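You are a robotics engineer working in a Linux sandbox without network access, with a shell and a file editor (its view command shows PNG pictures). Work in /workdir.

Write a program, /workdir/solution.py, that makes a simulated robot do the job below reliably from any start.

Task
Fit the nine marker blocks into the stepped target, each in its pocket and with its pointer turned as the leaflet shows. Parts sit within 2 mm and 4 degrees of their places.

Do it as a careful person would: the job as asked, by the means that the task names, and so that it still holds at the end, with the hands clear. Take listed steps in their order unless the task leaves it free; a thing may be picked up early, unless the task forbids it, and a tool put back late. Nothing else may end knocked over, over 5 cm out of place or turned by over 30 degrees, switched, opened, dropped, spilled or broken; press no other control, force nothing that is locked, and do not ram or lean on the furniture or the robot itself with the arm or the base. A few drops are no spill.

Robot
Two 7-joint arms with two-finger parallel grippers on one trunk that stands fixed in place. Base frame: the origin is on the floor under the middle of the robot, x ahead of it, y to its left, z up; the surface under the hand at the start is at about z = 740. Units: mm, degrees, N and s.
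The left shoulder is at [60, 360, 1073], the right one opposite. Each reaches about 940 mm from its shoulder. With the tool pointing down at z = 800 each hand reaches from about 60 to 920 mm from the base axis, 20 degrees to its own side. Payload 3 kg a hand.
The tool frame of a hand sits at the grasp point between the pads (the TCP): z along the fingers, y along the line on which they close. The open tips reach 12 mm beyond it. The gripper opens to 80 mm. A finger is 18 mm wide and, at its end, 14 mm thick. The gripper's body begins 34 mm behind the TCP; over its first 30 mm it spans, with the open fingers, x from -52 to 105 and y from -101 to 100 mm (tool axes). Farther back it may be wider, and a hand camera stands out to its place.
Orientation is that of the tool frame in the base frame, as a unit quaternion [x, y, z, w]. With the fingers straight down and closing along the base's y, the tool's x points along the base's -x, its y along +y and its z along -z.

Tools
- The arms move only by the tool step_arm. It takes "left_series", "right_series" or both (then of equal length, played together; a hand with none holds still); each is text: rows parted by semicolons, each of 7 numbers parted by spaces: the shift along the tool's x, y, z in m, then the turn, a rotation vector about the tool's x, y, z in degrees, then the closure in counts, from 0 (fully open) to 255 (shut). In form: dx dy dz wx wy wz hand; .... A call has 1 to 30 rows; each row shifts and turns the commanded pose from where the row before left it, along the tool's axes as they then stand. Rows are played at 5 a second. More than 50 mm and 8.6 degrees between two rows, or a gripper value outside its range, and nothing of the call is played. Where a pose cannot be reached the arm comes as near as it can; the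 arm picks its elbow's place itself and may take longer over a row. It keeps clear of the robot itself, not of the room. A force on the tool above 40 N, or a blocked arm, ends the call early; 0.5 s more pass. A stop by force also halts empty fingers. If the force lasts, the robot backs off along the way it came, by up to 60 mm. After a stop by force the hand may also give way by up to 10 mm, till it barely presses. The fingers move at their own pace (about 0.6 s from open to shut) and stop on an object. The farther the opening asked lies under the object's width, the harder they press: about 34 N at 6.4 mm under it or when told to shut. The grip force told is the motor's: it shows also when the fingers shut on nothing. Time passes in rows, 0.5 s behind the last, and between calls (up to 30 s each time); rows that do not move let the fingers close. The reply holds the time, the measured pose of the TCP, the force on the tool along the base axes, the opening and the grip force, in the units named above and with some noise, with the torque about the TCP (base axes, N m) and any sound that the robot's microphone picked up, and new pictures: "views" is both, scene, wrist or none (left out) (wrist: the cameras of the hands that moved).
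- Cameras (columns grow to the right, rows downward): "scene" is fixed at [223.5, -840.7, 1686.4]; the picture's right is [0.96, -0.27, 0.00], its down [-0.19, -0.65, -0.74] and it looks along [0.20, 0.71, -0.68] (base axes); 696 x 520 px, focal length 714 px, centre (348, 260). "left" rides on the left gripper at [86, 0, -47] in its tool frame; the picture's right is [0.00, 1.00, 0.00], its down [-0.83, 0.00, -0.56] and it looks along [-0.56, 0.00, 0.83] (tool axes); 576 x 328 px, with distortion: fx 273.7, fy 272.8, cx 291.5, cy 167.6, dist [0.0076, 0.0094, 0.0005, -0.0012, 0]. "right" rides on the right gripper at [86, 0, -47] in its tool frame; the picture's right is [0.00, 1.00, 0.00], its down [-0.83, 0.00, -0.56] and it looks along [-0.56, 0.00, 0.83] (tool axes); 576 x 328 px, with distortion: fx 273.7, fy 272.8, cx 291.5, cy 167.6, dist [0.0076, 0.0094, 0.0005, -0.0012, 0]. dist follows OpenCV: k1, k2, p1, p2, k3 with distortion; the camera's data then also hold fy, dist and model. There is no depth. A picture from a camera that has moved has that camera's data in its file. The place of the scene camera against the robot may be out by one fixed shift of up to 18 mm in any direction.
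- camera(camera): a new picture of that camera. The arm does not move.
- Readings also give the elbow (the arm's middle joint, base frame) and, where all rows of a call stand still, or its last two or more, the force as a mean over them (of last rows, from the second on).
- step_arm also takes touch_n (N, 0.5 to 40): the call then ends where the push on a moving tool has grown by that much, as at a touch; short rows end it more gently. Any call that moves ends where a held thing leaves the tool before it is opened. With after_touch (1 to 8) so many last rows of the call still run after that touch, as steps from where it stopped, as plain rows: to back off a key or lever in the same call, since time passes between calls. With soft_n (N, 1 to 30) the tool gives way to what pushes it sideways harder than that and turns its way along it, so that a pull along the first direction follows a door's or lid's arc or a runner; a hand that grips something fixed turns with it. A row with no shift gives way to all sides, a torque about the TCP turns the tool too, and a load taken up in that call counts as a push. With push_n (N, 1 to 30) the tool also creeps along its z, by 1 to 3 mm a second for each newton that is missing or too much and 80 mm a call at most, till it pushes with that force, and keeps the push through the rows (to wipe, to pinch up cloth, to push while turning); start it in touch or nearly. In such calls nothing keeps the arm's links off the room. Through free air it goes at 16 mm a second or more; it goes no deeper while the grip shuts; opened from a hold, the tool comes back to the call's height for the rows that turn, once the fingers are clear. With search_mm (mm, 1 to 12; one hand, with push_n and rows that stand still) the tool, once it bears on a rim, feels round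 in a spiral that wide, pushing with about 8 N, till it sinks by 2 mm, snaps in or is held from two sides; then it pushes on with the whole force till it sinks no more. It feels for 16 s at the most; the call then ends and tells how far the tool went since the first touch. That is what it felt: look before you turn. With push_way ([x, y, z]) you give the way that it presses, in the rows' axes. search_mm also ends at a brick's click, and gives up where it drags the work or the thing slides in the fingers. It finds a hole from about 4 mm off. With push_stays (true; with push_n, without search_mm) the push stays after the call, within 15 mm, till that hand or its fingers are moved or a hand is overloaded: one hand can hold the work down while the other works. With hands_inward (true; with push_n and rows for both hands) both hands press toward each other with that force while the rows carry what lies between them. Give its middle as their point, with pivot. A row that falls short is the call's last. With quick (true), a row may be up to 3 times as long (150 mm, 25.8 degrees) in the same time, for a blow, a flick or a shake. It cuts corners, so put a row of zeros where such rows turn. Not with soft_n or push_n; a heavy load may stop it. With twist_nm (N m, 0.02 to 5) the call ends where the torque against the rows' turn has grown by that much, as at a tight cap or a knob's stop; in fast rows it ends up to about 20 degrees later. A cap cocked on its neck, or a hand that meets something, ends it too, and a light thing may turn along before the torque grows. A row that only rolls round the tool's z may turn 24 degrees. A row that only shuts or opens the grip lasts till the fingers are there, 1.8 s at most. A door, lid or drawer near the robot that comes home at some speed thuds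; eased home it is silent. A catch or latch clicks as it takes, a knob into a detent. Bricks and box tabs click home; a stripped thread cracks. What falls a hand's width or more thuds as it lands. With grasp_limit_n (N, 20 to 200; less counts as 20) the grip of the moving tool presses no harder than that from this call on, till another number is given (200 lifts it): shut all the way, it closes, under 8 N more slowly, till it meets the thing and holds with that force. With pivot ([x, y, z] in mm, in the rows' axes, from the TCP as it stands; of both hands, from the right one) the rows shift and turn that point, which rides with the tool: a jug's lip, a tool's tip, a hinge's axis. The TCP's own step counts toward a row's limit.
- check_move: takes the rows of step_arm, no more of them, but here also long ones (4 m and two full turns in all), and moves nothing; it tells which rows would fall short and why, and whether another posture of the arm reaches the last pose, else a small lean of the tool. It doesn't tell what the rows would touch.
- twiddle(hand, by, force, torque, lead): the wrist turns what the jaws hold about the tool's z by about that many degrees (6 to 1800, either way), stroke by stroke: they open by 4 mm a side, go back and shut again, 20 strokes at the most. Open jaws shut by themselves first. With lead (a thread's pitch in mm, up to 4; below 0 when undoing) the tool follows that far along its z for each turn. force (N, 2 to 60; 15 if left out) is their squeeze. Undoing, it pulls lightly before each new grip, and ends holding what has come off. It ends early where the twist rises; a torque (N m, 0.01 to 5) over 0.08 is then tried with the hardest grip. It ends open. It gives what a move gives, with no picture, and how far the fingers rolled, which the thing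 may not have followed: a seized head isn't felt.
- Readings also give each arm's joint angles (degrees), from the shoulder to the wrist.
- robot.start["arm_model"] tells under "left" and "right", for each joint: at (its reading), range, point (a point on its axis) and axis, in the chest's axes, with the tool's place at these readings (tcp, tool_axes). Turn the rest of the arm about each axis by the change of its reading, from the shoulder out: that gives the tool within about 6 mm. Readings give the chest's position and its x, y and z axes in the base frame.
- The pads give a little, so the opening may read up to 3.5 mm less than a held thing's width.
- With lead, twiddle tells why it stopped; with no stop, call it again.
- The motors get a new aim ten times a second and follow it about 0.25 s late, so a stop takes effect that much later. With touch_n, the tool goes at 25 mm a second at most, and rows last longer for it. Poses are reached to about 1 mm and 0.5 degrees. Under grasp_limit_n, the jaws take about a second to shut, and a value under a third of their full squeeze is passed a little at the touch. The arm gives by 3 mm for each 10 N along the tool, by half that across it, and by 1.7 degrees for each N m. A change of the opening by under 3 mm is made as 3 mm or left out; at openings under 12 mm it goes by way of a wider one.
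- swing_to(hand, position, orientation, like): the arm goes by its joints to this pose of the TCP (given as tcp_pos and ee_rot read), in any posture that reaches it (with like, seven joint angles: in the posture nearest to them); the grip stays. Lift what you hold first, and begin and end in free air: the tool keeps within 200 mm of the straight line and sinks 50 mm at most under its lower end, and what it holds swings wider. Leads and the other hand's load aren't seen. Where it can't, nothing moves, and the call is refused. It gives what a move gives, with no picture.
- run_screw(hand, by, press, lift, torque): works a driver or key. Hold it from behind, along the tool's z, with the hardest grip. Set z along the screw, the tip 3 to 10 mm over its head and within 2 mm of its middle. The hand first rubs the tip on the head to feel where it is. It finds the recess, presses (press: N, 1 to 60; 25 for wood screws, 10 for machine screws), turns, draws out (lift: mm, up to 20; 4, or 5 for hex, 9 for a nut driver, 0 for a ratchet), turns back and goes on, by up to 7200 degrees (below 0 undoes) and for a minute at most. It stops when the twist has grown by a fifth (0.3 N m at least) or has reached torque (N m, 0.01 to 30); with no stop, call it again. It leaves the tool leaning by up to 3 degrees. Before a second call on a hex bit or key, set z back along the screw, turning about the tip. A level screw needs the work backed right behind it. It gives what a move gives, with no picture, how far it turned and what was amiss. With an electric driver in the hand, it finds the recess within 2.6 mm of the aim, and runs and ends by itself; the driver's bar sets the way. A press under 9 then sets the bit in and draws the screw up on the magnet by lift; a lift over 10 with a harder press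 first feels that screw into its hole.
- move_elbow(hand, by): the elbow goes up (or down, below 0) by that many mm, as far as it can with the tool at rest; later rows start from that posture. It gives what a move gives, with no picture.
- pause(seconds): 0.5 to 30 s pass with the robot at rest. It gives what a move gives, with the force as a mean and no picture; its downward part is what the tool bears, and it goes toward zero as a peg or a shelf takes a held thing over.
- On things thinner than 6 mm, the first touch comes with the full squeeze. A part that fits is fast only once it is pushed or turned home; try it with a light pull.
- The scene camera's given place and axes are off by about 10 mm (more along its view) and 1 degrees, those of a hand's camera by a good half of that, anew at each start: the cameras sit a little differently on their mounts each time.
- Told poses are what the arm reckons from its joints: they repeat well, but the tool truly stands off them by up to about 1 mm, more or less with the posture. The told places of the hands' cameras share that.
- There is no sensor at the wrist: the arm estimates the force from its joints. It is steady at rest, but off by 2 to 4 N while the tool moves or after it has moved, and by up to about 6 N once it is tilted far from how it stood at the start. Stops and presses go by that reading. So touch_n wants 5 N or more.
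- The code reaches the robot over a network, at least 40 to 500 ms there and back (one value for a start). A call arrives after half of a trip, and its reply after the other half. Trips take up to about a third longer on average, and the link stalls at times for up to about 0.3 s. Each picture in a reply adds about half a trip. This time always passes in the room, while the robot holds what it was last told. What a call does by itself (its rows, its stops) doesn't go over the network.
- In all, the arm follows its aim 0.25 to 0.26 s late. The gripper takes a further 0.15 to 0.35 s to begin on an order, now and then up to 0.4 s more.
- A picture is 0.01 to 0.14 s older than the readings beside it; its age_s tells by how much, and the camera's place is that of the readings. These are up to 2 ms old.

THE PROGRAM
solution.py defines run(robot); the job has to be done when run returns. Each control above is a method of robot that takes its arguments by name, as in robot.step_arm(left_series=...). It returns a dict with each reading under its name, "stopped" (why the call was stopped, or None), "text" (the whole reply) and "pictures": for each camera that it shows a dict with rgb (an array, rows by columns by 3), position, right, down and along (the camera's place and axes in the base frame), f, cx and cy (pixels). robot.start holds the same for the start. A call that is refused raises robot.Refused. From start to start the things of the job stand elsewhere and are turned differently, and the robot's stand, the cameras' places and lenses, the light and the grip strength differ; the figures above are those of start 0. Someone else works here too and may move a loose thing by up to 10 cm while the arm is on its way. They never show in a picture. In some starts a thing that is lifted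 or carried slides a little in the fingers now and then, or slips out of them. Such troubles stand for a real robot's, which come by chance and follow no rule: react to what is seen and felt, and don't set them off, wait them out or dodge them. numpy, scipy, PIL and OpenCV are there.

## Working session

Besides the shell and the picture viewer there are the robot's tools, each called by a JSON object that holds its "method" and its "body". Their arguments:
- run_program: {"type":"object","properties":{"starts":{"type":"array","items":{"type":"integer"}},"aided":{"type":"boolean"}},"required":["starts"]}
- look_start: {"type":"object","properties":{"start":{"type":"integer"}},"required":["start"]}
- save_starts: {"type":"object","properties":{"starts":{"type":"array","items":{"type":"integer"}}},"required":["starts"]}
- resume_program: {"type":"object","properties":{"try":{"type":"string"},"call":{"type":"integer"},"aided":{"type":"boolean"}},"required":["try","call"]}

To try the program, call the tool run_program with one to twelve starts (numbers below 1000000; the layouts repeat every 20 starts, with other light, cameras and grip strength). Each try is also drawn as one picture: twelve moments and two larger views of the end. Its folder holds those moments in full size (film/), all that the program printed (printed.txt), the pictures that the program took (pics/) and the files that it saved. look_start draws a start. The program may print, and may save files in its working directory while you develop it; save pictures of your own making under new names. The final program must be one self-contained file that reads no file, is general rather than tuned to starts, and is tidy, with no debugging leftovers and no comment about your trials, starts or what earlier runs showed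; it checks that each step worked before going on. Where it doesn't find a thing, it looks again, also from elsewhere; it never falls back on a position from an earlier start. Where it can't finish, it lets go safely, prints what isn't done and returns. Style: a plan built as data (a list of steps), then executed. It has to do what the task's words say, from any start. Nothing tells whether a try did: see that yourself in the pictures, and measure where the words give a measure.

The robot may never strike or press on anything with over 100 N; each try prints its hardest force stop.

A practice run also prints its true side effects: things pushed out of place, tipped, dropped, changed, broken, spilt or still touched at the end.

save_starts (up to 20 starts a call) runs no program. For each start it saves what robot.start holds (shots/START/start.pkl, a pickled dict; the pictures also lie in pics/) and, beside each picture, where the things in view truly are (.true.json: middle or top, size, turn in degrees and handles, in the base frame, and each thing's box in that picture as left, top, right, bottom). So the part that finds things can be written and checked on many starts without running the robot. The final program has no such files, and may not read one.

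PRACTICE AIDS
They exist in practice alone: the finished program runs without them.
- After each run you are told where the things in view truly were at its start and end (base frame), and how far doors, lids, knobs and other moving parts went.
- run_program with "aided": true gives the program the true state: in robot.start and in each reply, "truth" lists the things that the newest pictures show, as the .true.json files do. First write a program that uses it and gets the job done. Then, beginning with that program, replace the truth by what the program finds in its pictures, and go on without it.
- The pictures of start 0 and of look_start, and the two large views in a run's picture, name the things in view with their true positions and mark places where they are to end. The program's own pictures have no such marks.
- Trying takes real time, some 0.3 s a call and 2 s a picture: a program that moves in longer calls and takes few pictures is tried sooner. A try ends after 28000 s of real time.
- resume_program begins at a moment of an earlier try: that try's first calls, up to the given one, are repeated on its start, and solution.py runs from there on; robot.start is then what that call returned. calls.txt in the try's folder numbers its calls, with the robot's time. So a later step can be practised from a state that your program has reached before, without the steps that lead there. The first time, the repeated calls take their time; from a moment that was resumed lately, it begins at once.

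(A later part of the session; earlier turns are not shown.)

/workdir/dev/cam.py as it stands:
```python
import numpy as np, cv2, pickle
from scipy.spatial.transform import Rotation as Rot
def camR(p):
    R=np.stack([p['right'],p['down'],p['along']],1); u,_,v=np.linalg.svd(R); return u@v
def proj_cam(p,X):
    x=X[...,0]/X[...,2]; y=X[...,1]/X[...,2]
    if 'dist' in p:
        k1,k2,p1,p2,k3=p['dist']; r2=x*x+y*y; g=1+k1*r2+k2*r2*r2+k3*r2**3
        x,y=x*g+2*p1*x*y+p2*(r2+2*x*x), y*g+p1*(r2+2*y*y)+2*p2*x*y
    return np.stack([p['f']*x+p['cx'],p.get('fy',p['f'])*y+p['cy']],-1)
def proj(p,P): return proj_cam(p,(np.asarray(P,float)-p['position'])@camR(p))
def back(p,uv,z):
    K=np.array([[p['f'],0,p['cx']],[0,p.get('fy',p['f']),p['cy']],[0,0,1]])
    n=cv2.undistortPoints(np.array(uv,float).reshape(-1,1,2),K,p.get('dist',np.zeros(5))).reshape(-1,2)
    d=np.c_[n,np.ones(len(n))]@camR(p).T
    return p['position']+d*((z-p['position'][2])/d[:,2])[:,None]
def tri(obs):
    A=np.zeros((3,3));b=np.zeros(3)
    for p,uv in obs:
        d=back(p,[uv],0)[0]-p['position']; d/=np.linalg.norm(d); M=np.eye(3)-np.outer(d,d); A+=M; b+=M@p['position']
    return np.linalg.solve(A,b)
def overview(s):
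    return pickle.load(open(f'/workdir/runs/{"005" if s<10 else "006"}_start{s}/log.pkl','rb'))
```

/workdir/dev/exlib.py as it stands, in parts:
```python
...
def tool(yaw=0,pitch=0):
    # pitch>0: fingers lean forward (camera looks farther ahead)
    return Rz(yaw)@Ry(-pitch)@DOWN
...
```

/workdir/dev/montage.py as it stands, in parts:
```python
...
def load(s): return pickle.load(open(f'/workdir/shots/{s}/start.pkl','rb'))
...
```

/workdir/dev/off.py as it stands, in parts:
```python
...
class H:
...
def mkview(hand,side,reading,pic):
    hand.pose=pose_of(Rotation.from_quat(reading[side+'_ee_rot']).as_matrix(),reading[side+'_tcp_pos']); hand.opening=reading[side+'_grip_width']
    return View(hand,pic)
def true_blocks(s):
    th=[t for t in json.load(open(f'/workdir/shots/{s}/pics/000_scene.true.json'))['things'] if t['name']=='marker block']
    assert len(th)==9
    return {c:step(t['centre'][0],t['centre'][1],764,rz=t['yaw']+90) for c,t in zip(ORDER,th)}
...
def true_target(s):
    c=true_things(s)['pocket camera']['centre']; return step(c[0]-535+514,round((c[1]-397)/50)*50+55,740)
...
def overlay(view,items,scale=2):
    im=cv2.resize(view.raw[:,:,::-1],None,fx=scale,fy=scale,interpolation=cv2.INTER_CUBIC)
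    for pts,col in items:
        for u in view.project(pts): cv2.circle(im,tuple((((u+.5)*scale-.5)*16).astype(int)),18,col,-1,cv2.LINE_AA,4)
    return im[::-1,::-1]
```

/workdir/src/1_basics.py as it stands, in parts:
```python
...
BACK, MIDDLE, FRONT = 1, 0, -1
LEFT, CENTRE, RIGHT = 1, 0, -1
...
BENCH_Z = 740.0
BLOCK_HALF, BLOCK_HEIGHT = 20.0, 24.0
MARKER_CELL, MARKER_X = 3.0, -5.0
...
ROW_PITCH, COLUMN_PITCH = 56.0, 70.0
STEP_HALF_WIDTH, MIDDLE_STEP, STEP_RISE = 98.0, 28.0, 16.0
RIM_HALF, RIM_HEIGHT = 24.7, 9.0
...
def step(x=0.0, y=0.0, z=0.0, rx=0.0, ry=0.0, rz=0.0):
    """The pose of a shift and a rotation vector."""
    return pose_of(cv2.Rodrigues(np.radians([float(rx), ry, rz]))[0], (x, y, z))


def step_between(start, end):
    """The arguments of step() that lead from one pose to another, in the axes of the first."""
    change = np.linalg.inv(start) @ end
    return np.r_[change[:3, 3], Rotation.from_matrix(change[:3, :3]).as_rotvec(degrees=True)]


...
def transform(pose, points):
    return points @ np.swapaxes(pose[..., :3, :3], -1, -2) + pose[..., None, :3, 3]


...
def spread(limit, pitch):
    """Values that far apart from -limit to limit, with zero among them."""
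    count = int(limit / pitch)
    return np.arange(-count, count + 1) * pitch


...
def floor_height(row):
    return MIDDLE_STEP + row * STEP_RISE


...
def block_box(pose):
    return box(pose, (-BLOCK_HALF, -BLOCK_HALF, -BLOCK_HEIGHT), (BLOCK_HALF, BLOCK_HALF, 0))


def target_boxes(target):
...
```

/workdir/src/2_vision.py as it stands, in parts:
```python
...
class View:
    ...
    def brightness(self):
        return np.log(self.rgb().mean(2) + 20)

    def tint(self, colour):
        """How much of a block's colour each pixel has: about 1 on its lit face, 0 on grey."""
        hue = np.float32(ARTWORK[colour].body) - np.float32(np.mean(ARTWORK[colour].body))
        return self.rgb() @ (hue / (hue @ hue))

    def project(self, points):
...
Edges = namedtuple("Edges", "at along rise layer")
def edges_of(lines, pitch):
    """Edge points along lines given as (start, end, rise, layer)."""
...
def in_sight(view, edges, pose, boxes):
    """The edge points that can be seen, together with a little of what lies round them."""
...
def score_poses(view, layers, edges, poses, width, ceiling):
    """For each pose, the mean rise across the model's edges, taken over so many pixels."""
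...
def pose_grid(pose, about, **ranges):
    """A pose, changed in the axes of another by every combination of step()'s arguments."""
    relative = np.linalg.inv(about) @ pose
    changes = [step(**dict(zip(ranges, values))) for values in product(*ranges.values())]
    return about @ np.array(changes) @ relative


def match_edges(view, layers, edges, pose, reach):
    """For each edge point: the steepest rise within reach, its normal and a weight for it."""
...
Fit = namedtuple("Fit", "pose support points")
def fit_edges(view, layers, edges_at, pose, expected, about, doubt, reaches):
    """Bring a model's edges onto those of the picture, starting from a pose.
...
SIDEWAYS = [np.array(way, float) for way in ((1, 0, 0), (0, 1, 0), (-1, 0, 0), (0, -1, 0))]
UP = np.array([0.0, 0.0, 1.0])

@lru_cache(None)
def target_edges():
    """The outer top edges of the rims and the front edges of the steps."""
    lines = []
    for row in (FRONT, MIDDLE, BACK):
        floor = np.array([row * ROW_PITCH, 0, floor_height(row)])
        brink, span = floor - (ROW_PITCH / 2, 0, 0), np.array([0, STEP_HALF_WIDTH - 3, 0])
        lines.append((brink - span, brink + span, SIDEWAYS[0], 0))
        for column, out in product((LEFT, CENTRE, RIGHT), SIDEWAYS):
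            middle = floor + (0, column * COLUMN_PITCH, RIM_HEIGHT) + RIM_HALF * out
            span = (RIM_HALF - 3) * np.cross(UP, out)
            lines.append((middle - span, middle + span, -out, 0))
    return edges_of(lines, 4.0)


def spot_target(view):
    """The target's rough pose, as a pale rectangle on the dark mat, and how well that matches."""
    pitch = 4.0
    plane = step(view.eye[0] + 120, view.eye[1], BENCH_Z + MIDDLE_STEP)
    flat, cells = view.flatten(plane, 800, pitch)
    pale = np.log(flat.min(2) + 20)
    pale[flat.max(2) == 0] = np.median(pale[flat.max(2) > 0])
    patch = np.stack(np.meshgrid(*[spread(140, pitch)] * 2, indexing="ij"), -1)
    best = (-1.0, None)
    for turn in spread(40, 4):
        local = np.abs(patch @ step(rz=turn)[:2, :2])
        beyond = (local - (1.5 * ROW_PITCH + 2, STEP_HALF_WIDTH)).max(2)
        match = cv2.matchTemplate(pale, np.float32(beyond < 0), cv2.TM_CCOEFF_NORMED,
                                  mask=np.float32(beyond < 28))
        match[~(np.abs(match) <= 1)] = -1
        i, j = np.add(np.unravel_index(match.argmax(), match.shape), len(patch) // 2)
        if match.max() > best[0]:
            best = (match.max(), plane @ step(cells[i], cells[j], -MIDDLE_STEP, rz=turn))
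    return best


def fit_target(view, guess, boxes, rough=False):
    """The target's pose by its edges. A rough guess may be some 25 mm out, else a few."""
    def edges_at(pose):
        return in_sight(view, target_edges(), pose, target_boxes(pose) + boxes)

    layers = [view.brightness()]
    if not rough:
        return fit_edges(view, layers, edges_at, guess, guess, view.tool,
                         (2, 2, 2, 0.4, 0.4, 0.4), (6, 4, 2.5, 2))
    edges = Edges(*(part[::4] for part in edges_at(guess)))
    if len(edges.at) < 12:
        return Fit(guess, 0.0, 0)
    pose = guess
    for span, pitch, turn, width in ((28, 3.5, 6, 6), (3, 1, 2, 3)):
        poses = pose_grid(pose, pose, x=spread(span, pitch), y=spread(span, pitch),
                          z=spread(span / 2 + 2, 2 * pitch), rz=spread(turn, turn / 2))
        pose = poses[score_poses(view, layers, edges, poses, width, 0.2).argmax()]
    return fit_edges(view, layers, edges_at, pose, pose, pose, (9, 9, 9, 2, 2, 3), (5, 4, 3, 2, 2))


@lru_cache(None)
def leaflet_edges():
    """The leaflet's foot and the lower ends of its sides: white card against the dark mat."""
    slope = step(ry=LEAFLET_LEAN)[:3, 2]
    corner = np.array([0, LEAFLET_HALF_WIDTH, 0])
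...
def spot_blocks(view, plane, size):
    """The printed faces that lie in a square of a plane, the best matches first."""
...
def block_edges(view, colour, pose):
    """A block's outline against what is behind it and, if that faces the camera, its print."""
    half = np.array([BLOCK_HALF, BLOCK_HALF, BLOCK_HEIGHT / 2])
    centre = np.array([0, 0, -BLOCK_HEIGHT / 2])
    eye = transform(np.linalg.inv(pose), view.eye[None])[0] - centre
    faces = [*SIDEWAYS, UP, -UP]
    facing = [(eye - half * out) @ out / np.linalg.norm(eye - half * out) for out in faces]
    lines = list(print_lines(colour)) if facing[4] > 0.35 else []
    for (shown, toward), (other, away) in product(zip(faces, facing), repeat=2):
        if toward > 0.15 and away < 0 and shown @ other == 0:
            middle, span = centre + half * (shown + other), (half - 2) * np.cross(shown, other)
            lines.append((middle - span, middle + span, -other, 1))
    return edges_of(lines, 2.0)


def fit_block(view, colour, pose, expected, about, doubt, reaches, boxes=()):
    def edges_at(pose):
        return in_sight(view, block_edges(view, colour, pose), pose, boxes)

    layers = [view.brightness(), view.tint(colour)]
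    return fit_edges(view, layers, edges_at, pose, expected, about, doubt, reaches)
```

```bash
cd /workdir; python - <<'EOF'
import re
p='src/2_vision.py'; s=open(p).read()
old=s[s.index('@lru_cache(None)\ndef target_edges'):s.index('def spot_target')]
new='''@lru_cache(None)
def target_edges():
    """The outer top edges of the rims, and the target's outline in front and at the sides."""
    brink = np.array([-1.5 * ROW_PITCH, 0, floor_height(FRONT)])
    span = (STEP_HALF_WIDTH - 3) * SIDEWAYS[1]
    lines = [(brink - span, brink + span, SIDEWAYS[0], 0)]
    for row in (FRONT, MIDDLE, BACK):
        floor = np.array([row * ROW_PITCH, 0, floor_height(row)])
        sides = [(floor + STEP_HALF_WIDTH * out, out) for out in SIDEWAYS[1::2]]
        sides += [(floor + (0, column * COLUMN_PITCH, RIM_HEIGHT) + RIM_HALF * out, out)
                  for column, out in product((LEFT, CENTRE, RIGHT), SIDEWAYS)]
        for middle, out in sides:
            span = (RIM_HALF - 3) * np.cross(UP, out)
            lines.append((middle - span, middle + span, -out, 0))
    return edges_of(lines, 4.0)


'''
s=s.replace(old,new)
old=s[s.index('def fit_target'):s.index('@lru_cache(None)\ndef leaflet_edges')]
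new='''def fit_target(view, guess, boxes, rough=False):
    """The target's pose by its edges. A rough guess may be some 25 mm out, else a few."""
    def edges_at(pose):
        return in_sight(view, target_edges(), pose, target_boxes(pose) + boxes)

    layers = [view.brightness()]
    if not rough:
        return fit_edges(view, layers, edges_at, guess, guess, view.tool,
                         (2, 2, 2, 0.4, 0.4, 0.4), (6, 4, 2.5, 2))
    edges = Edges(*(part[::3] for part in edges_at(guess)))
    if len(edges.at) < 12:
        return Fit(guess, 0.0, 0)
    poses = pose_grid(guess, guess, x=spread(27, 3), y=spread(27, 3), z=spread(12, 6),
                      rz=spread(5, 2.5))
    scores, fits = score_poses(view, layers, edges, poses, 5, 0.2), []
    for _ in range(5):
        pose = poses[scores.argmax()]
        scores[np.linalg.norm(poses[:, :2, 3] - pose[:2, 3], axis=1) < 5] = -1
        fits.append(fit_edges(view, layers, edges_at, pose, pose, pose, (9, 9, 9, 2, 2, 3),
                              (6, 5, 4, 3, 2, 2)))
    return max(fits, key=lambda fit: fit.support)


'''
s=s.replace(old,new); open(p,'w').write(s)
p='src/1_basics.py'; s=open(p).read(); s=s.replace("STEP_HALF_WIDTH, MIDDLE_STEP, STEP_RISE = 98.0","STEP_HALF_WIDTH, MIDDLE_STEP, STEP_RISE = 97.0"); open(p,'w').write(s)
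EOF
python dev/t2.py | tail -n +3
```

```text
left a [ 5.25  0.22 -6.21 -0.02  0.49 -0.44] 0.92 437 0.66
left b [ 6.8   0.41 -4.92  0.06  0.18 -0.44] 0.93 416 0.66
left c [ 6.91  0.6  -1.98  0.09  0.94 -0.5 ] 0.80 422 0.69
left d [ 3.4   7.11 -3.08  0.01  0.3  -0.36] 0.90 454 0.71
left e [-0.09  7.14 -5.2  -0.11  0.07 -0.34] 0.85 440 0.75
left f [ 4.08 -6.43 -2.78  0.25  0.06 -0.52] 0.90 447 0.78
left g [-0.18 -7.05 -4.97  0.08  0.15 -0.54] 0.84 440 0.70
left h [ 6.71  0.65 -5.78  0.05  0.1  -0.43] 0.89 327 0.55
left i [ 7.53  0.15 -4.43  0.02  0.27 -0.37] 0.99 277 0.50
left j [ 6.99 -0.05 -4.42  0.06  0.22 -0.44] 0.97 231 0.49
left k [ 8.07  0.9  -4.39  0.18  0.21 -0.43] 0.91 230 0.57
[0, 2, 3, 5] [ -0.57  -5.99  -6.55  -0.27   0.06  -0.23 513.63  55.11  -0.15   0.04   0.21  -0.23]
[1, 4, 6] [ -0.16  -5.3   -6.89  -0.07   0.03  -0.02 513.84  55.15  -0.19   0.01   0.09  -0.41]
[0, 1, 2, 3, 4, 5, 6] [ -0.53  -5.88  -6.54  -0.21   0.09  -0.26 513.66  55.15  -0.36   0.04   0.18  -0.18]
[0, 1, 2, 3, 4, 5, 6, 7, 8, 9, 10] [ -0.77  -5.93  -6.54  -0.2    0.15  -0.39 513.72  55.14  -0.48   0.05   0.12  -0.02]
   a [-0.43 -0.02 -0.06  0.    0.17 -0.01] 0.92 437
   b [ 0.01 -0.02 -0.01  0.03 -0.12  0.  ] 0.91 418
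   c [-0.73  0.14  0.87 -0.05  0.54 -0.07] 0.81 427
   d [-0.05 -0.03 -0.12  0.09  0.01  0.07] 0.90 454
   e [ 0.37 -0.02 -0.27  0.04 -0.03  0.1 ] 0.85 440
   f [ 0.2   0.08  0.16 -0.02 -0.08 -0.08] 0.90 447
   g [-0.09 -0.27 -0.05 -0.17  0.02 -0.1 ] 0.84 440
   h [ 0.23  0.14 -0.25  0.   -0.22 -0.01] 0.89 331
   i [ 0.17 -0.03 -0.04 -0.05 -0.06  0.07] 0.99 278
   j [ 0.14 -0.26 -0.04 -0.01 -0.09 -0.  ] 0.97 235
   k [ 0.2   0.22 -0.28  0.1  -0.1   0.01] 0.92 238
right a [ 7.53 -2.62  0.62 -0.24  0.16 -0.09] 0.90 431 0.76
right b [ 7.61 -2.17  1.88 -0.13 -0.13 -0.07] 0.91 411 0.71
right c [ 6.5  -2.32  4.24 -0.22  0.46 -0.14] 0.78 418 0.74
right d [ 6.01  4.67  3.82  0.13 -0.29 -0.03] 0.90 453 0.65
right e [ 2.76  7.52  1.96  0.17 -0.04 -0.05] 0.87 440 0.66
right f [ 1.4  -6.79  3.83 -0.33  0.09 -0.18] 0.90 446 0.74
right g [-2.09 -7.21  1.81 -0.18  0.24 -0.11] 0.85 440 0.73
right h [ 7.97 -2.1   1.02 -0.19 -0.31 -0.05] 0.88 290 0.64
right i [ 7.12 -1.69  2.63 -0.2  -0.   -0.12] 1.00 236 0.59
right j [ 6.51  1.81  6.36  2.75 -0.19  0.34] 0.66 195 0.50
right k [ 7.93 -2.09  1.93 -0.14 -0.29 -0.05] 0.94 215 0.54
[0, 2, 3, 5] [  1.91  -7.07  -0.73   0.07   0.19   0.06 514.26  55.24   0.34  -0.02   0.14  -0.07]
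[1, 4, 6] [  1.88  -6.77  -0.68   0.19   0.13   0.02 514.33  55.16   0.06  -0.     0.07  -0.05]
[0, 1, 2, 3, 4, 5, 6] [  1.91  -6.99  -0.72   0.12   0.15   0.08 514.26  55.16   0.23  -0.02   0.13  -0.11]
[0, 1, 2, 3, 4, 5, 6, 7, 8, 9, 10] [  1.08  -6.85  -0.44   0.2    0.31   0.11 514.29  55.35   0.18   0.34   0.11  -0.03]
   a [-0.48 -0.41 -0.29 -0.19  0.22 -0.1 ] 0.87 443
   b [ 0.04 -0.33 -0.29 -0.13 -0.07 -0.03] 0.89 418
   c [-0.21 -0.49  0.22 -0.23  0.42 -0.02] 0.79 431
   d [ 0.4  -0.23 -0.24 -0.22 -0.02  0.09] 0.90 453
   e [ 0.12 -0.19 -0.32 -0.34  0.16 -0.03] 0.87 440
   f [-0.17 -0.26 -0.27 -0.32 -0.18 -0.06] 0.89 446
   g [-0.05 -0.17 -0.47 -0.3  -0.18 -0.08] 0.85 440
   h [ 0.34 -0.41 -0.49 -0.18 -0.21 -0.04] 0.88 311
   i [-0.02 -0.18 -0.25 -0.21  0.06 -0.06] 1.00 258
   j [ 0.21 -0.53 -0.81 -0.14 -0.09 -0.06] 0.95 213
   k [ 0.7  -0.54 -0.41 -0.15 -0.19  0.  ] 0.95 223
```

```bash
cd /workdir; cat > dev/t5.py <<'EOF'
exec(open('/workdir/dev/off.py').read())
L=pickle.load(open('/workdir/runs/004_start0/log.pkl','rb'))
TT=true_target(0); TB=true_blocks(0)
hs={'left':H(),'right':H()}
V={(t,h):mkview(hs[h],h,r,c['pictures'][h]) for t,h,r,c in L}
hs['left'].mount=hs['left'].mount@step(-0.53,-5.88,-6.54,-0.21,0.09,-0.26)
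hs['right'].mount=hs['right'].mount@step(1.91,-6.99,-0.72,0.12,0.15,0.08)
ims=[]
for (t,h),v in V.items():
    c=t if t in TB else 'pink' if t.startswith('pre') or t in('grip','g100') else None
    if c is None: continue
    t0=time.time()
    ss=[s for s in spot_blocks(v,step(*TB[c][:2,3],764),120) if s.colour==c]
    g=ss[0].pose if ss else TB[c]
    f=fit_block(v,c,g,g,g,(5,5,1.5,2,2,5),(6,4,3,2,2))
    print(h,t,'spot',(step_between(TB[c],g)[[0,1,5]],'%.2f'%ss[0].match) if ss else None,'fit',(f.pose[:3,3]-TB[c][:3,3]),step_between(TB[c],f.pose)[3:],'%.2f'%f.support,f.points,'%.2f'%(time.time()-t0))
    if t.startswith('pre') or t=='grip':
        e=in_sight(v,block_edges(v,c,f.pose),f.pose,[]); ims.append(overlay(v,[(transform(f.pose,e.at),(0,255,0))],1.5))
    if t=='grip': held=np.linalg.inv(v.tool)@f.pose
print(held)
for t in ('grip','lift','hover','hover2'):
    v=V[t,'right']; g=v.tool@held
    f=fit_block(v,'pink',g@step(1,1,1,0,2,0),g,v.tool,(4,0.5,4,0.5,6,0.5),(8,5,3,2,2))
    print(t,step_between(v.tool,f.pose@np.linalg.inv(held)),'%.2f'%f.support,f.points)
    if t.startswith('hover'):
        e=in_sight(v,block_edges(v,'pink',f.pose),f.pose,[]); ft=fit_target(v,TT,[block_box(f.pose)]); print(step_between(TT,ft.pose),ft.support,ft.points)
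        e2=in_sight(v,target_edges(),ft.pose,target_boxes(ft.pose)+[block_box(f.pose)])
        ims.append(overlay(v,[(transform(f.pose,e.at),(0,255,0)),(transform(ft.pose,e2.at),(0,0,255))],1.5))
cv2.imwrite('/workdir/view/t5.png',np.vstack([np.hstack(ims[i:i+2]) for i in (0,2,4)]))
EOF
python dev/t5.py
```

```text
left purple spot (array([ 0.,  0., -1.]), '0.88') fit [-0.44  0.39 -0.85] [ 1.33 -0.31 -0.24] 0.97 120 0.46
left orange spot (array([ 0.,  0., -2.]), '0.93') fit [ 0.26 -0.12 -1.79] [ 0.07 -0.67  0.05] 0.97 94 0.14
left brown spot (array([-1.06,  1.06, -0.  ]), '0.90') fit [ 1.07  1.28 -2.34] [-2.93 -2.65 -0.32] 0.94 124 0.15
left blue spot (array([0., 0., 1.]), '0.91') fit [ 0.77  0.01 -1.72] [-0.22 -0.48 -0.74] 0.96 94 0.17
left red spot (array([ 0.,  0., -3.]), '0.89') fit [-0.05  0.35 -1.6 ] [ 0.42 -0.37  0.32] 1.00 96 0.15
left yellow spot (array([-0., -0.,  0.]), '0.92') fit [-0.57  0.1  -0.04] [0.08 0.86 0.07] 0.99 116 0.15
left teal spot (array([-0.,  0.,  1.]), '0.86') fit [-0.17  0.32 -1.53] [-0.47 -0.17 -0.61] 1.00 96 0.18
right green spot (array([ 0.,  0., -2.]), '0.91') fit [ 0.83 -0.55 -1.53] [-0.56 -0.38  0.58] 0.88 120 0.15
right pink spot (array([ 0.,  0., -2.]), '0.93') fit [-0.   -0.08  0.05] [ 0.65 -0.38 -0.21] 0.85 118 0.15
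right pre spot (array([ 0.,  0., -2.]), '0.93') fit [ 0.28 -0.37  0.05] [ 1.44 -0.28 -0.01] 0.86 156 0.14
right pre2 spot (array([ 0.,  0., -2.]), '0.86') fit [ 0.95 -0.01 -0.13] [ 0.58 -0.05 -0.22] 0.77 156 0.18
right pre3 spot (array([-1.41, 55.5 ,  3.  ]), '0.45') fit [-56.13   0.5    0.15] [ 0.64 -1.81  2.51] 0.08 156 0.14
right grip spot (array([-2.9 , 55.42,  3.  ]), '0.43') fit [-55.06  -0.32  -0.2 ] [ 1.18 -1.22  2.35] 0.08 156 0.13
right g100 spot (array([ 25.  ,  38.86, 118.  ]), '0.44') fit [-36.26  28.69  -0.01] [  1.1   -1.   104.71] 0.08 156 0.16
[[ 0.03  1.   -0.01 54.89]
 [ 1.   -0.03 -0.02 -2.75]
 [-0.02 -0.01 -1.   -0.08]
 [ 0.    0.    0.    1.  ]]
grip [-0.06 -0.05  0.31 -0.07  0.33  0.04] 0.08 156
lift [-3.65 -0.01  3.27 -0.07 -0.1  -0.13] 0.05 156
hover [ 0.06 -0.34 -3.24  0.01 -4.61 -0.23] 0.09 156
[ 0.47  0.38  0.21 -0.    0.05 -0.07] 0.8480392156862745 204
hover2 [ 0.79  0.31 -1.9  -0.06 -1.63  0.31] 0.08 156
[ 0.33  0.29  0.09 -0.02  0.02 -0.11] 0.8969072164948454 194
```

View /workdir/view/t5.png

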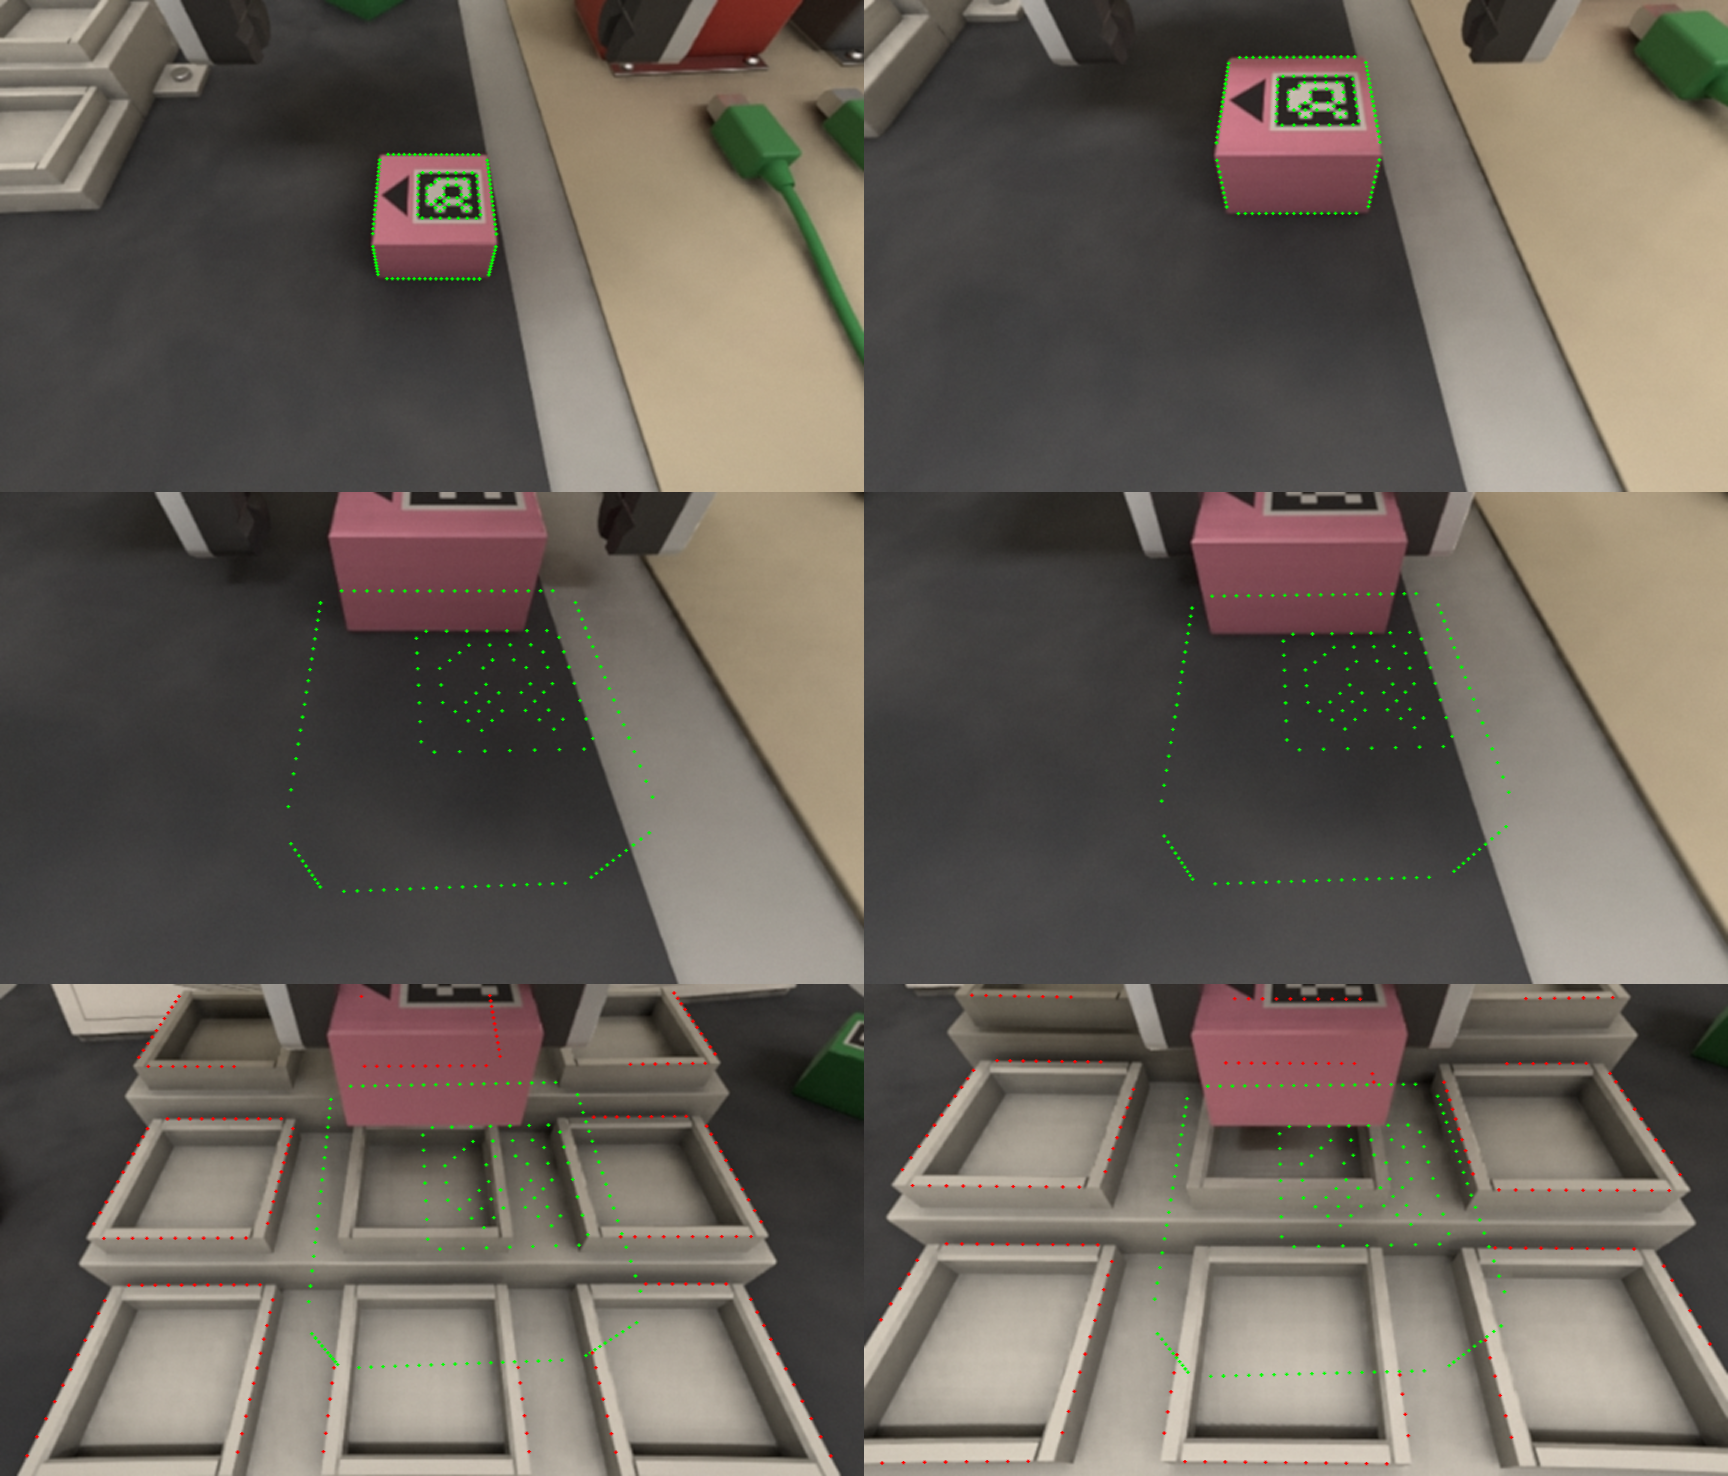

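```bash
cd /workdir; sed -i 's/g=ss\[0\].pose if ss else TB\[c\]/g=ss[0].pose if ss and ss[0].match>.7 else TB[c]/' dev/t5.py; sed -i 's/v.tool@held$/v.tool@held/' dev/t5.py; python dev/t5.py | tail -n 14
```

```text
right pre2 spot (array([ 0.,  0., -2.]), '0.86') fit [ 0.95 -0.01 -0.13] [ 0.58 -0.05 -0.22] 0.77 156 0.13
right pre3 spot (array([ 0.,  0., -0.]), '0.45') fit [-0.27 -0.23  1.27] [ 0.19  0.19 -0.4 ] 0.86 44 0.10
right grip spot (array([ 0.,  0., -0.]), '0.43') fit [-0.79  0.3   1.49] [-2.95 -0.52  0.41] 0.75 55 0.10
right g100 spot (array([ 0.,  0., -0.]), '0.44') fit [0.48 0.62 1.09] [-2.44 -0.65  0.57] 0.73 59 0.11
[[ 0.    1.    0.06  0.72]
 [ 1.   -0.   -0.    0.38]
 [-0.    0.06 -1.   -2.08]
 [ 0.    0.    0.    1.  ]]
grip [ 0.27 -0.01 -0.26  0.02 -0.68 -0.02] 0.78 55
lift [ 0.06  0.07 -0.08  0.04 -0.45 -0.09] 0.78 55
hover [ 0.12 -0.05 -0.13 -0.03 -0.62  0.04] 0.80 55
[ 0.48  0.4   0.19 -0.01  0.05 -0.07] 0.9688715953307393 257
hover2 [ 0.41 -0.05 -0.35  0.01 -0.9   0.03] 0.82 55
[ 0.33  0.29  0.08 -0.02  0.   -0.12] 0.9778761061946902 226
```

View /workdir/view/t5.png

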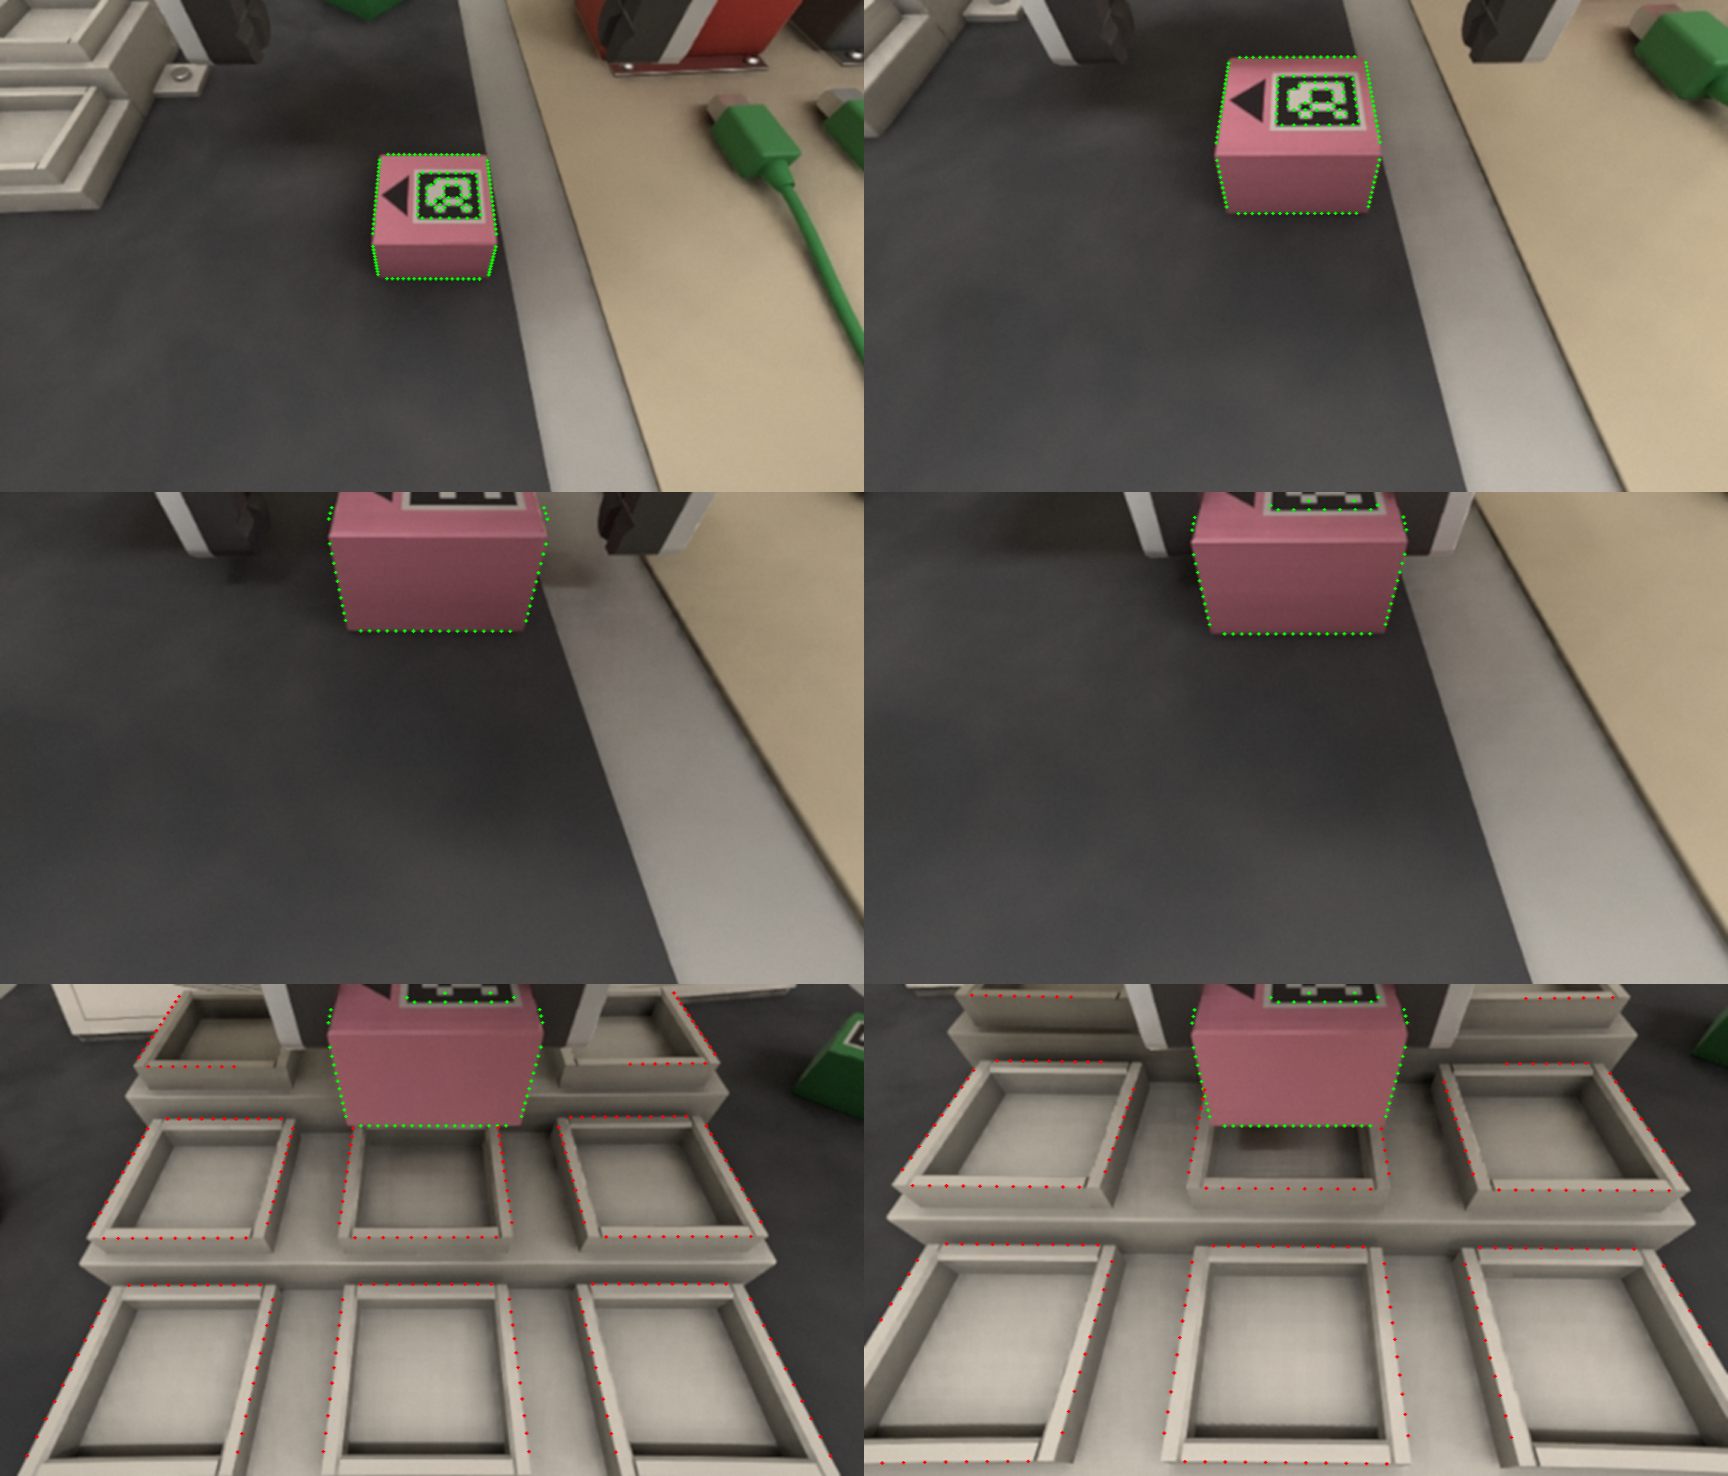

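```bash
cd /workdir; python - <<'EOF'
p='src/2_vision.py'; s=open(p).read()
old=s[s.index("            middle, span = centre + half * (shown + other)"):s.index("    return edges_of(lines, 2.0)")]
new='''            bend = (half - BLOCK_ROUNDING) * (shown + other)
            grazed = np.cross(np.cross(shown, other), eye - bend)
            middle = centre + bend + BLOCK_ROUNDING * grazed / np.linalg.norm(grazed)
            span = (half - 2.5) * np.cross(shown, other)
            lines.append((middle - span, middle + span, -other, 1))
'''
s=s.replace(old,new); open(p,'w').write(s)
p='src/1_basics.py'; s=open(p).read(); s=s.replace("BLOCK_HALF, BLOCK_HEIGHT = 20.0, 24.0","BLOCK_HALF, BLOCK_HEIGHT, BLOCK_ROUNDING = 20.0, 24.0, 1.0"); open(p,'w').write(s)
EOF
cat > dev/t6.py <<'EOF'
exec(open('/workdir/dev/off.py').read())
L=pickle.load(open('/workdir/runs/004_start0/log.pkl','rb'))
TT=true_target(0); TB=true_blocks(0)
hs={'left':H(),'right':H()}
V={(t,h):mkview(hs[h],h,r,c['pictures'][h]) for t,h,r,c in L}
hs['left'].mount=hs['left'].mount@step(-0.53,-5.88,-6.54,-0.21,0.09,-0.26)
hs['right'].mount=hs['right'].mount@step(1.91,-6.99,-0.72,0.12,0.15,0.08)
for BLOCK_ROUNDING in (0,0.8,1.4,2):
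  print('r',BLOCK_ROUNDING)
  for (t,h),v in V.items():
    c=t if t in TB else 'pink' if t.startswith('pre') or t in('grip','g100') else None
    if c is None: continue
    g=TB[c]
    f=fit_block(v,c,g,g,g,(5,5,3,4,4,5),(6,4,3,2,2))
    e=in_sight(v,block_edges(v,c,f.pose),f.pose,[]); lay=[cv2.GaussianBlur(l,(0,0),.6) for l in (v.brightness(),v.tint(c))]
    found,n,w=match_edges(v,lay,e,f.pose,2); m=((found-v.project(transform(f.pose,e.at)))*n).sum(1)
    print('  %-7s'%t,(f.pose[:3,3]-TB[c][:3,3]),step_between(TB[c],f.pose)[3:],'%.2f'%f.support,f.points,'outline in %.2f'%np.median(m[e.layer==1]),'rms %.2f'%np.sqrt(np.mean(np.minimum(m**2,1))))
EOF
python dev/t6.py
```

```text
r 0
  purple  [-0.41  0.4  -0.87] [ 1.48 -0.41 -0.25] 0.97 120 outline in 0.08 rms 0.45
  orange  [ 0.38 -0.12 -2.11] [ 0.29 -0.56  0.07] 0.97 94 outline in 0.00 rms 0.39
  brown   [ 1.25  1.4  -2.63] [-3.36 -3.43 -0.53] 0.95 124 outline in 0.00 rms 0.41
  blue    [ 0.88  0.02 -2.02] [-0.01 -0.42 -0.76] 0.96 94 outline in 0.00 rms 0.38
  red     [ 0.05  0.34 -1.91] [ 0.28 -0.75  0.37] 1.00 96 outline in -0.02 rms 0.36
  yellow  [-0.56  0.1  -0.04] [0.09 0.96 0.08] 0.99 116 outline in -0.04 rms 0.33
  teal    [-0.1   0.33 -1.75] [-0.33 -0.43 -0.64] 1.00 96 outline in -0.01 rms 0.35
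  green   [ 0.93 -0.56 -1.7 ] [-0.67 -0.19  0.72] 0.87 120 outline in 0.03 rms 0.46
  pink    [ 0.01 -0.07  0.07] [ 0.8  -0.47 -0.2 ] 0.86 118 outline in -0.05 rms 0.51
  pre     [ 0.27 -0.37  0.06] [ 1.51 -0.34 -0.  ] 0.85 156 outline in -0.01 rms 0.52
  pre2    [ 0.96 -0.01 -0.13] [ 0.6  -0.1  -0.22] 0.77 156 outline in -0.00 rms 0.56
  pre3    [-0.28 -0.24  1.3 ] [ 0.33  0.19 -0.44] 0.86 44 outline in -0.00 rms 0.39
  grip    [-0.98  0.31  1.65] [-3.43 -0.37  0.3 ] 0.78 55 outline in 0.03 rms 0.53
  g100    [0.07 0.59 1.43] [-3.16 -0.7   0.62] 0.66 59 outline in 0.00 rms 0.60
r 0.8
  purple  [-0.56  0.39 -0.17] [ 0.9  -0.63 -0.25] 0.98 120 outline in -0.04 rms 0.40
  orange  [ 0.19 -0.16 -1.24] [ 0.3  -0.18  0.13] 0.96 94 outline in -0.06 rms 0.41
  brown   [ 0.73  1.22 -1.34] [-3.3  -3.15 -0.45] 0.96 124 outline in -0.01 rms 0.44
  blue    [ 0.67  0.   -1.11] [ 0.19 -0.23 -0.74] 0.99 94 outline in -0.06 rms 0.38
  red     [-0.07  0.34 -1.17] [-0.06 -1.03  0.35] 1.00 96 outline in -0.04 rms 0.39
  yellow  [-0.65  0.12  0.6 ] [0.21 0.4  0.07] 1.00 116 outline in -0.05 rms 0.34
  teal    [-0.2   0.34 -1.09] [ 0.02 -0.88 -0.62] 1.00 96 outline in -0.03 rms 0.36
  green   [ 0.45 -0.55 -0.46] [-0.64 -0.29  0.7 ] 0.86 120 outline in -0.01 rms 0.50
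  pink    [-0.22 -0.04  1.05] [ 0.19 -0.23 -0.2 ] 0.87 156 outline in -0.00 rms 0.55
  pre     [-0.54 -0.33  1.14] [ 1.22 -0.37  0.06] 0.81 156 outline in 0.02 rms 0.52
  pre2    [-0.05  0.08  0.69] [ 0.27  0.04 -0.23] 0.76 156 outline in 0.01 rms 0.55
  pre3    [-1.   -0.2   1.48] [-0.18  0.22 -0.48] 0.83 46 outline in -0.01 rms 0.44
  grip    [-1.63  0.32  1.86] [-2.66 -0.38  0.31] 0.78 55 outline in 0.04 rms 0.51
  g100    [-0.48  0.36  1.53] [-2.43  0.64 -0.81] 0.65 60 outline in 0.03 rms 0.61
r 1.4
  purple  [-0.66  0.38  0.38] [ 0.52 -0.68 -0.25] 0.98 120 outline in -0.06 rms 0.42
  orange  [ 0.05 -0.19 -0.55] [0.33 0.11 0.17] 0.85 94 outline in -0.07 rms 0.46
  brown   [ 0.31  1.09 -0.26] [-3.26 -2.7  -0.35] 0.83 124 outline in -0.01 rms 0.49
  blue    [ 0.52 -0.01 -0.4 ] [ 0.31 -0.06 -0.72] 0.95 94 outline in -0.07 rms 0.42
  red     [-0.15  0.34 -0.59] [-0.3  -1.12  0.32] 0.98 96 outline in -0.06 rms 0.43
  yellow  [-0.72  0.14  1.11] [0.26 0.05 0.06] 1.00 116 outline in -0.05 rms 0.37
  teal    [-0.28  0.34 -0.55] [ 0.24 -1.1  -0.61] 0.98 96 outline in -0.07 rms 0.39
  green   [ 0.08 -0.53  0.51] [-0.64 -0.29  0.68] 0.73 120 outline in 0.01 rms 0.54
  pink    [-0.08 -0.09  1.36] [ 0.76 -0.56 -0.19] 0.76 118 outline in -0.05 rms 0.56
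  pre     [-1.2  -0.3   1.99] [ 1.   -0.4   0.08] 0.78 156 outline in -0.01 rms 0.52
  pre2    [-0.88  0.12  1.33] [-0.    0.   -0.21] 0.78 156 outline in -0.00 rms 0.55
  pre3    [-1.55 -0.2   1.58] [-1.48  0.42 -0.75] 0.93 55 outline in 0.01 rms 0.46
  grip    [-2.08  0.34  1.98] [-2.05 -0.34  0.28] 0.84 55 outline in 0.04 rms 0.48
  g100    [-0.67  0.52  1.44] [-1.22 -0.27  0.21] 0.77 61 outline in 0.02 rms 0.56
r 2
  purple  [-0.76  0.37  0.92] [ 0.13 -0.66 -0.25] 0.96 120 outline in -0.06 rms 0.45
  orange  [-0.11 -0.2   0.12] [0.44 0.44 0.2 ] 0.71 94 outline in -0.07 rms 0.53
  brown   [-0.13  0.95  0.84] [-3.17 -2.36 -0.26] 0.72 124 outline in -0.03 rms 0.55
  blue    [ 0.35 -0.01  0.33] [ 0.46  0.1  -0.7 ] 0.82 94 outline in -0.08 rms 0.49
  red     [-0.24  0.36 -0.03] [-0.6  -1.23  0.28] 0.83 96 outline in -0.08 rms 0.48
  yellow  [-0.8   0.16  1.6 ] [ 0.39 -0.36  0.06] 0.93 116 outline in -0.06 rms 0.42
  teal    [-0.36  0.33 -0.01] [ 0.48 -1.27 -0.58] 0.95 96 outline in -0.07 rms 0.44
  green   [-0.34 -0.53  1.48] [-0.59 -0.22  0.72] 0.72 120 outline in -0.01 rms 0.55
  pink    [-0.22 -0.11  1.93] [ 0.29 -0.8  -0.15] 0.75 118 outline in -0.07 rms 0.56
  pre     [-1.88 -0.25  2.8 ] [ 0.69 -0.38  0.06] 0.78 156 outline in -0.06 rms 0.53
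  pre2    [-1.74  0.17  1.87] [-0.77 -0.06 -0.2 ] 0.74 156 outline in -0.01 rms 0.58
  pre3    [-2.09 -0.13  1.72] [-1.39  0.2  -0.43] 0.98 48 outline in 0.02 rms 0.31
  grip    [-2.41  0.36  1.99] [-1.24 -0.2   0.15] 0.86 57 outline in 0.02 rms 0.45
  g100    [-1.28  0.53  1.68] [-0.82 -0.1   0.05] 0.90 61 outline in 0.05 rms 0.46
```

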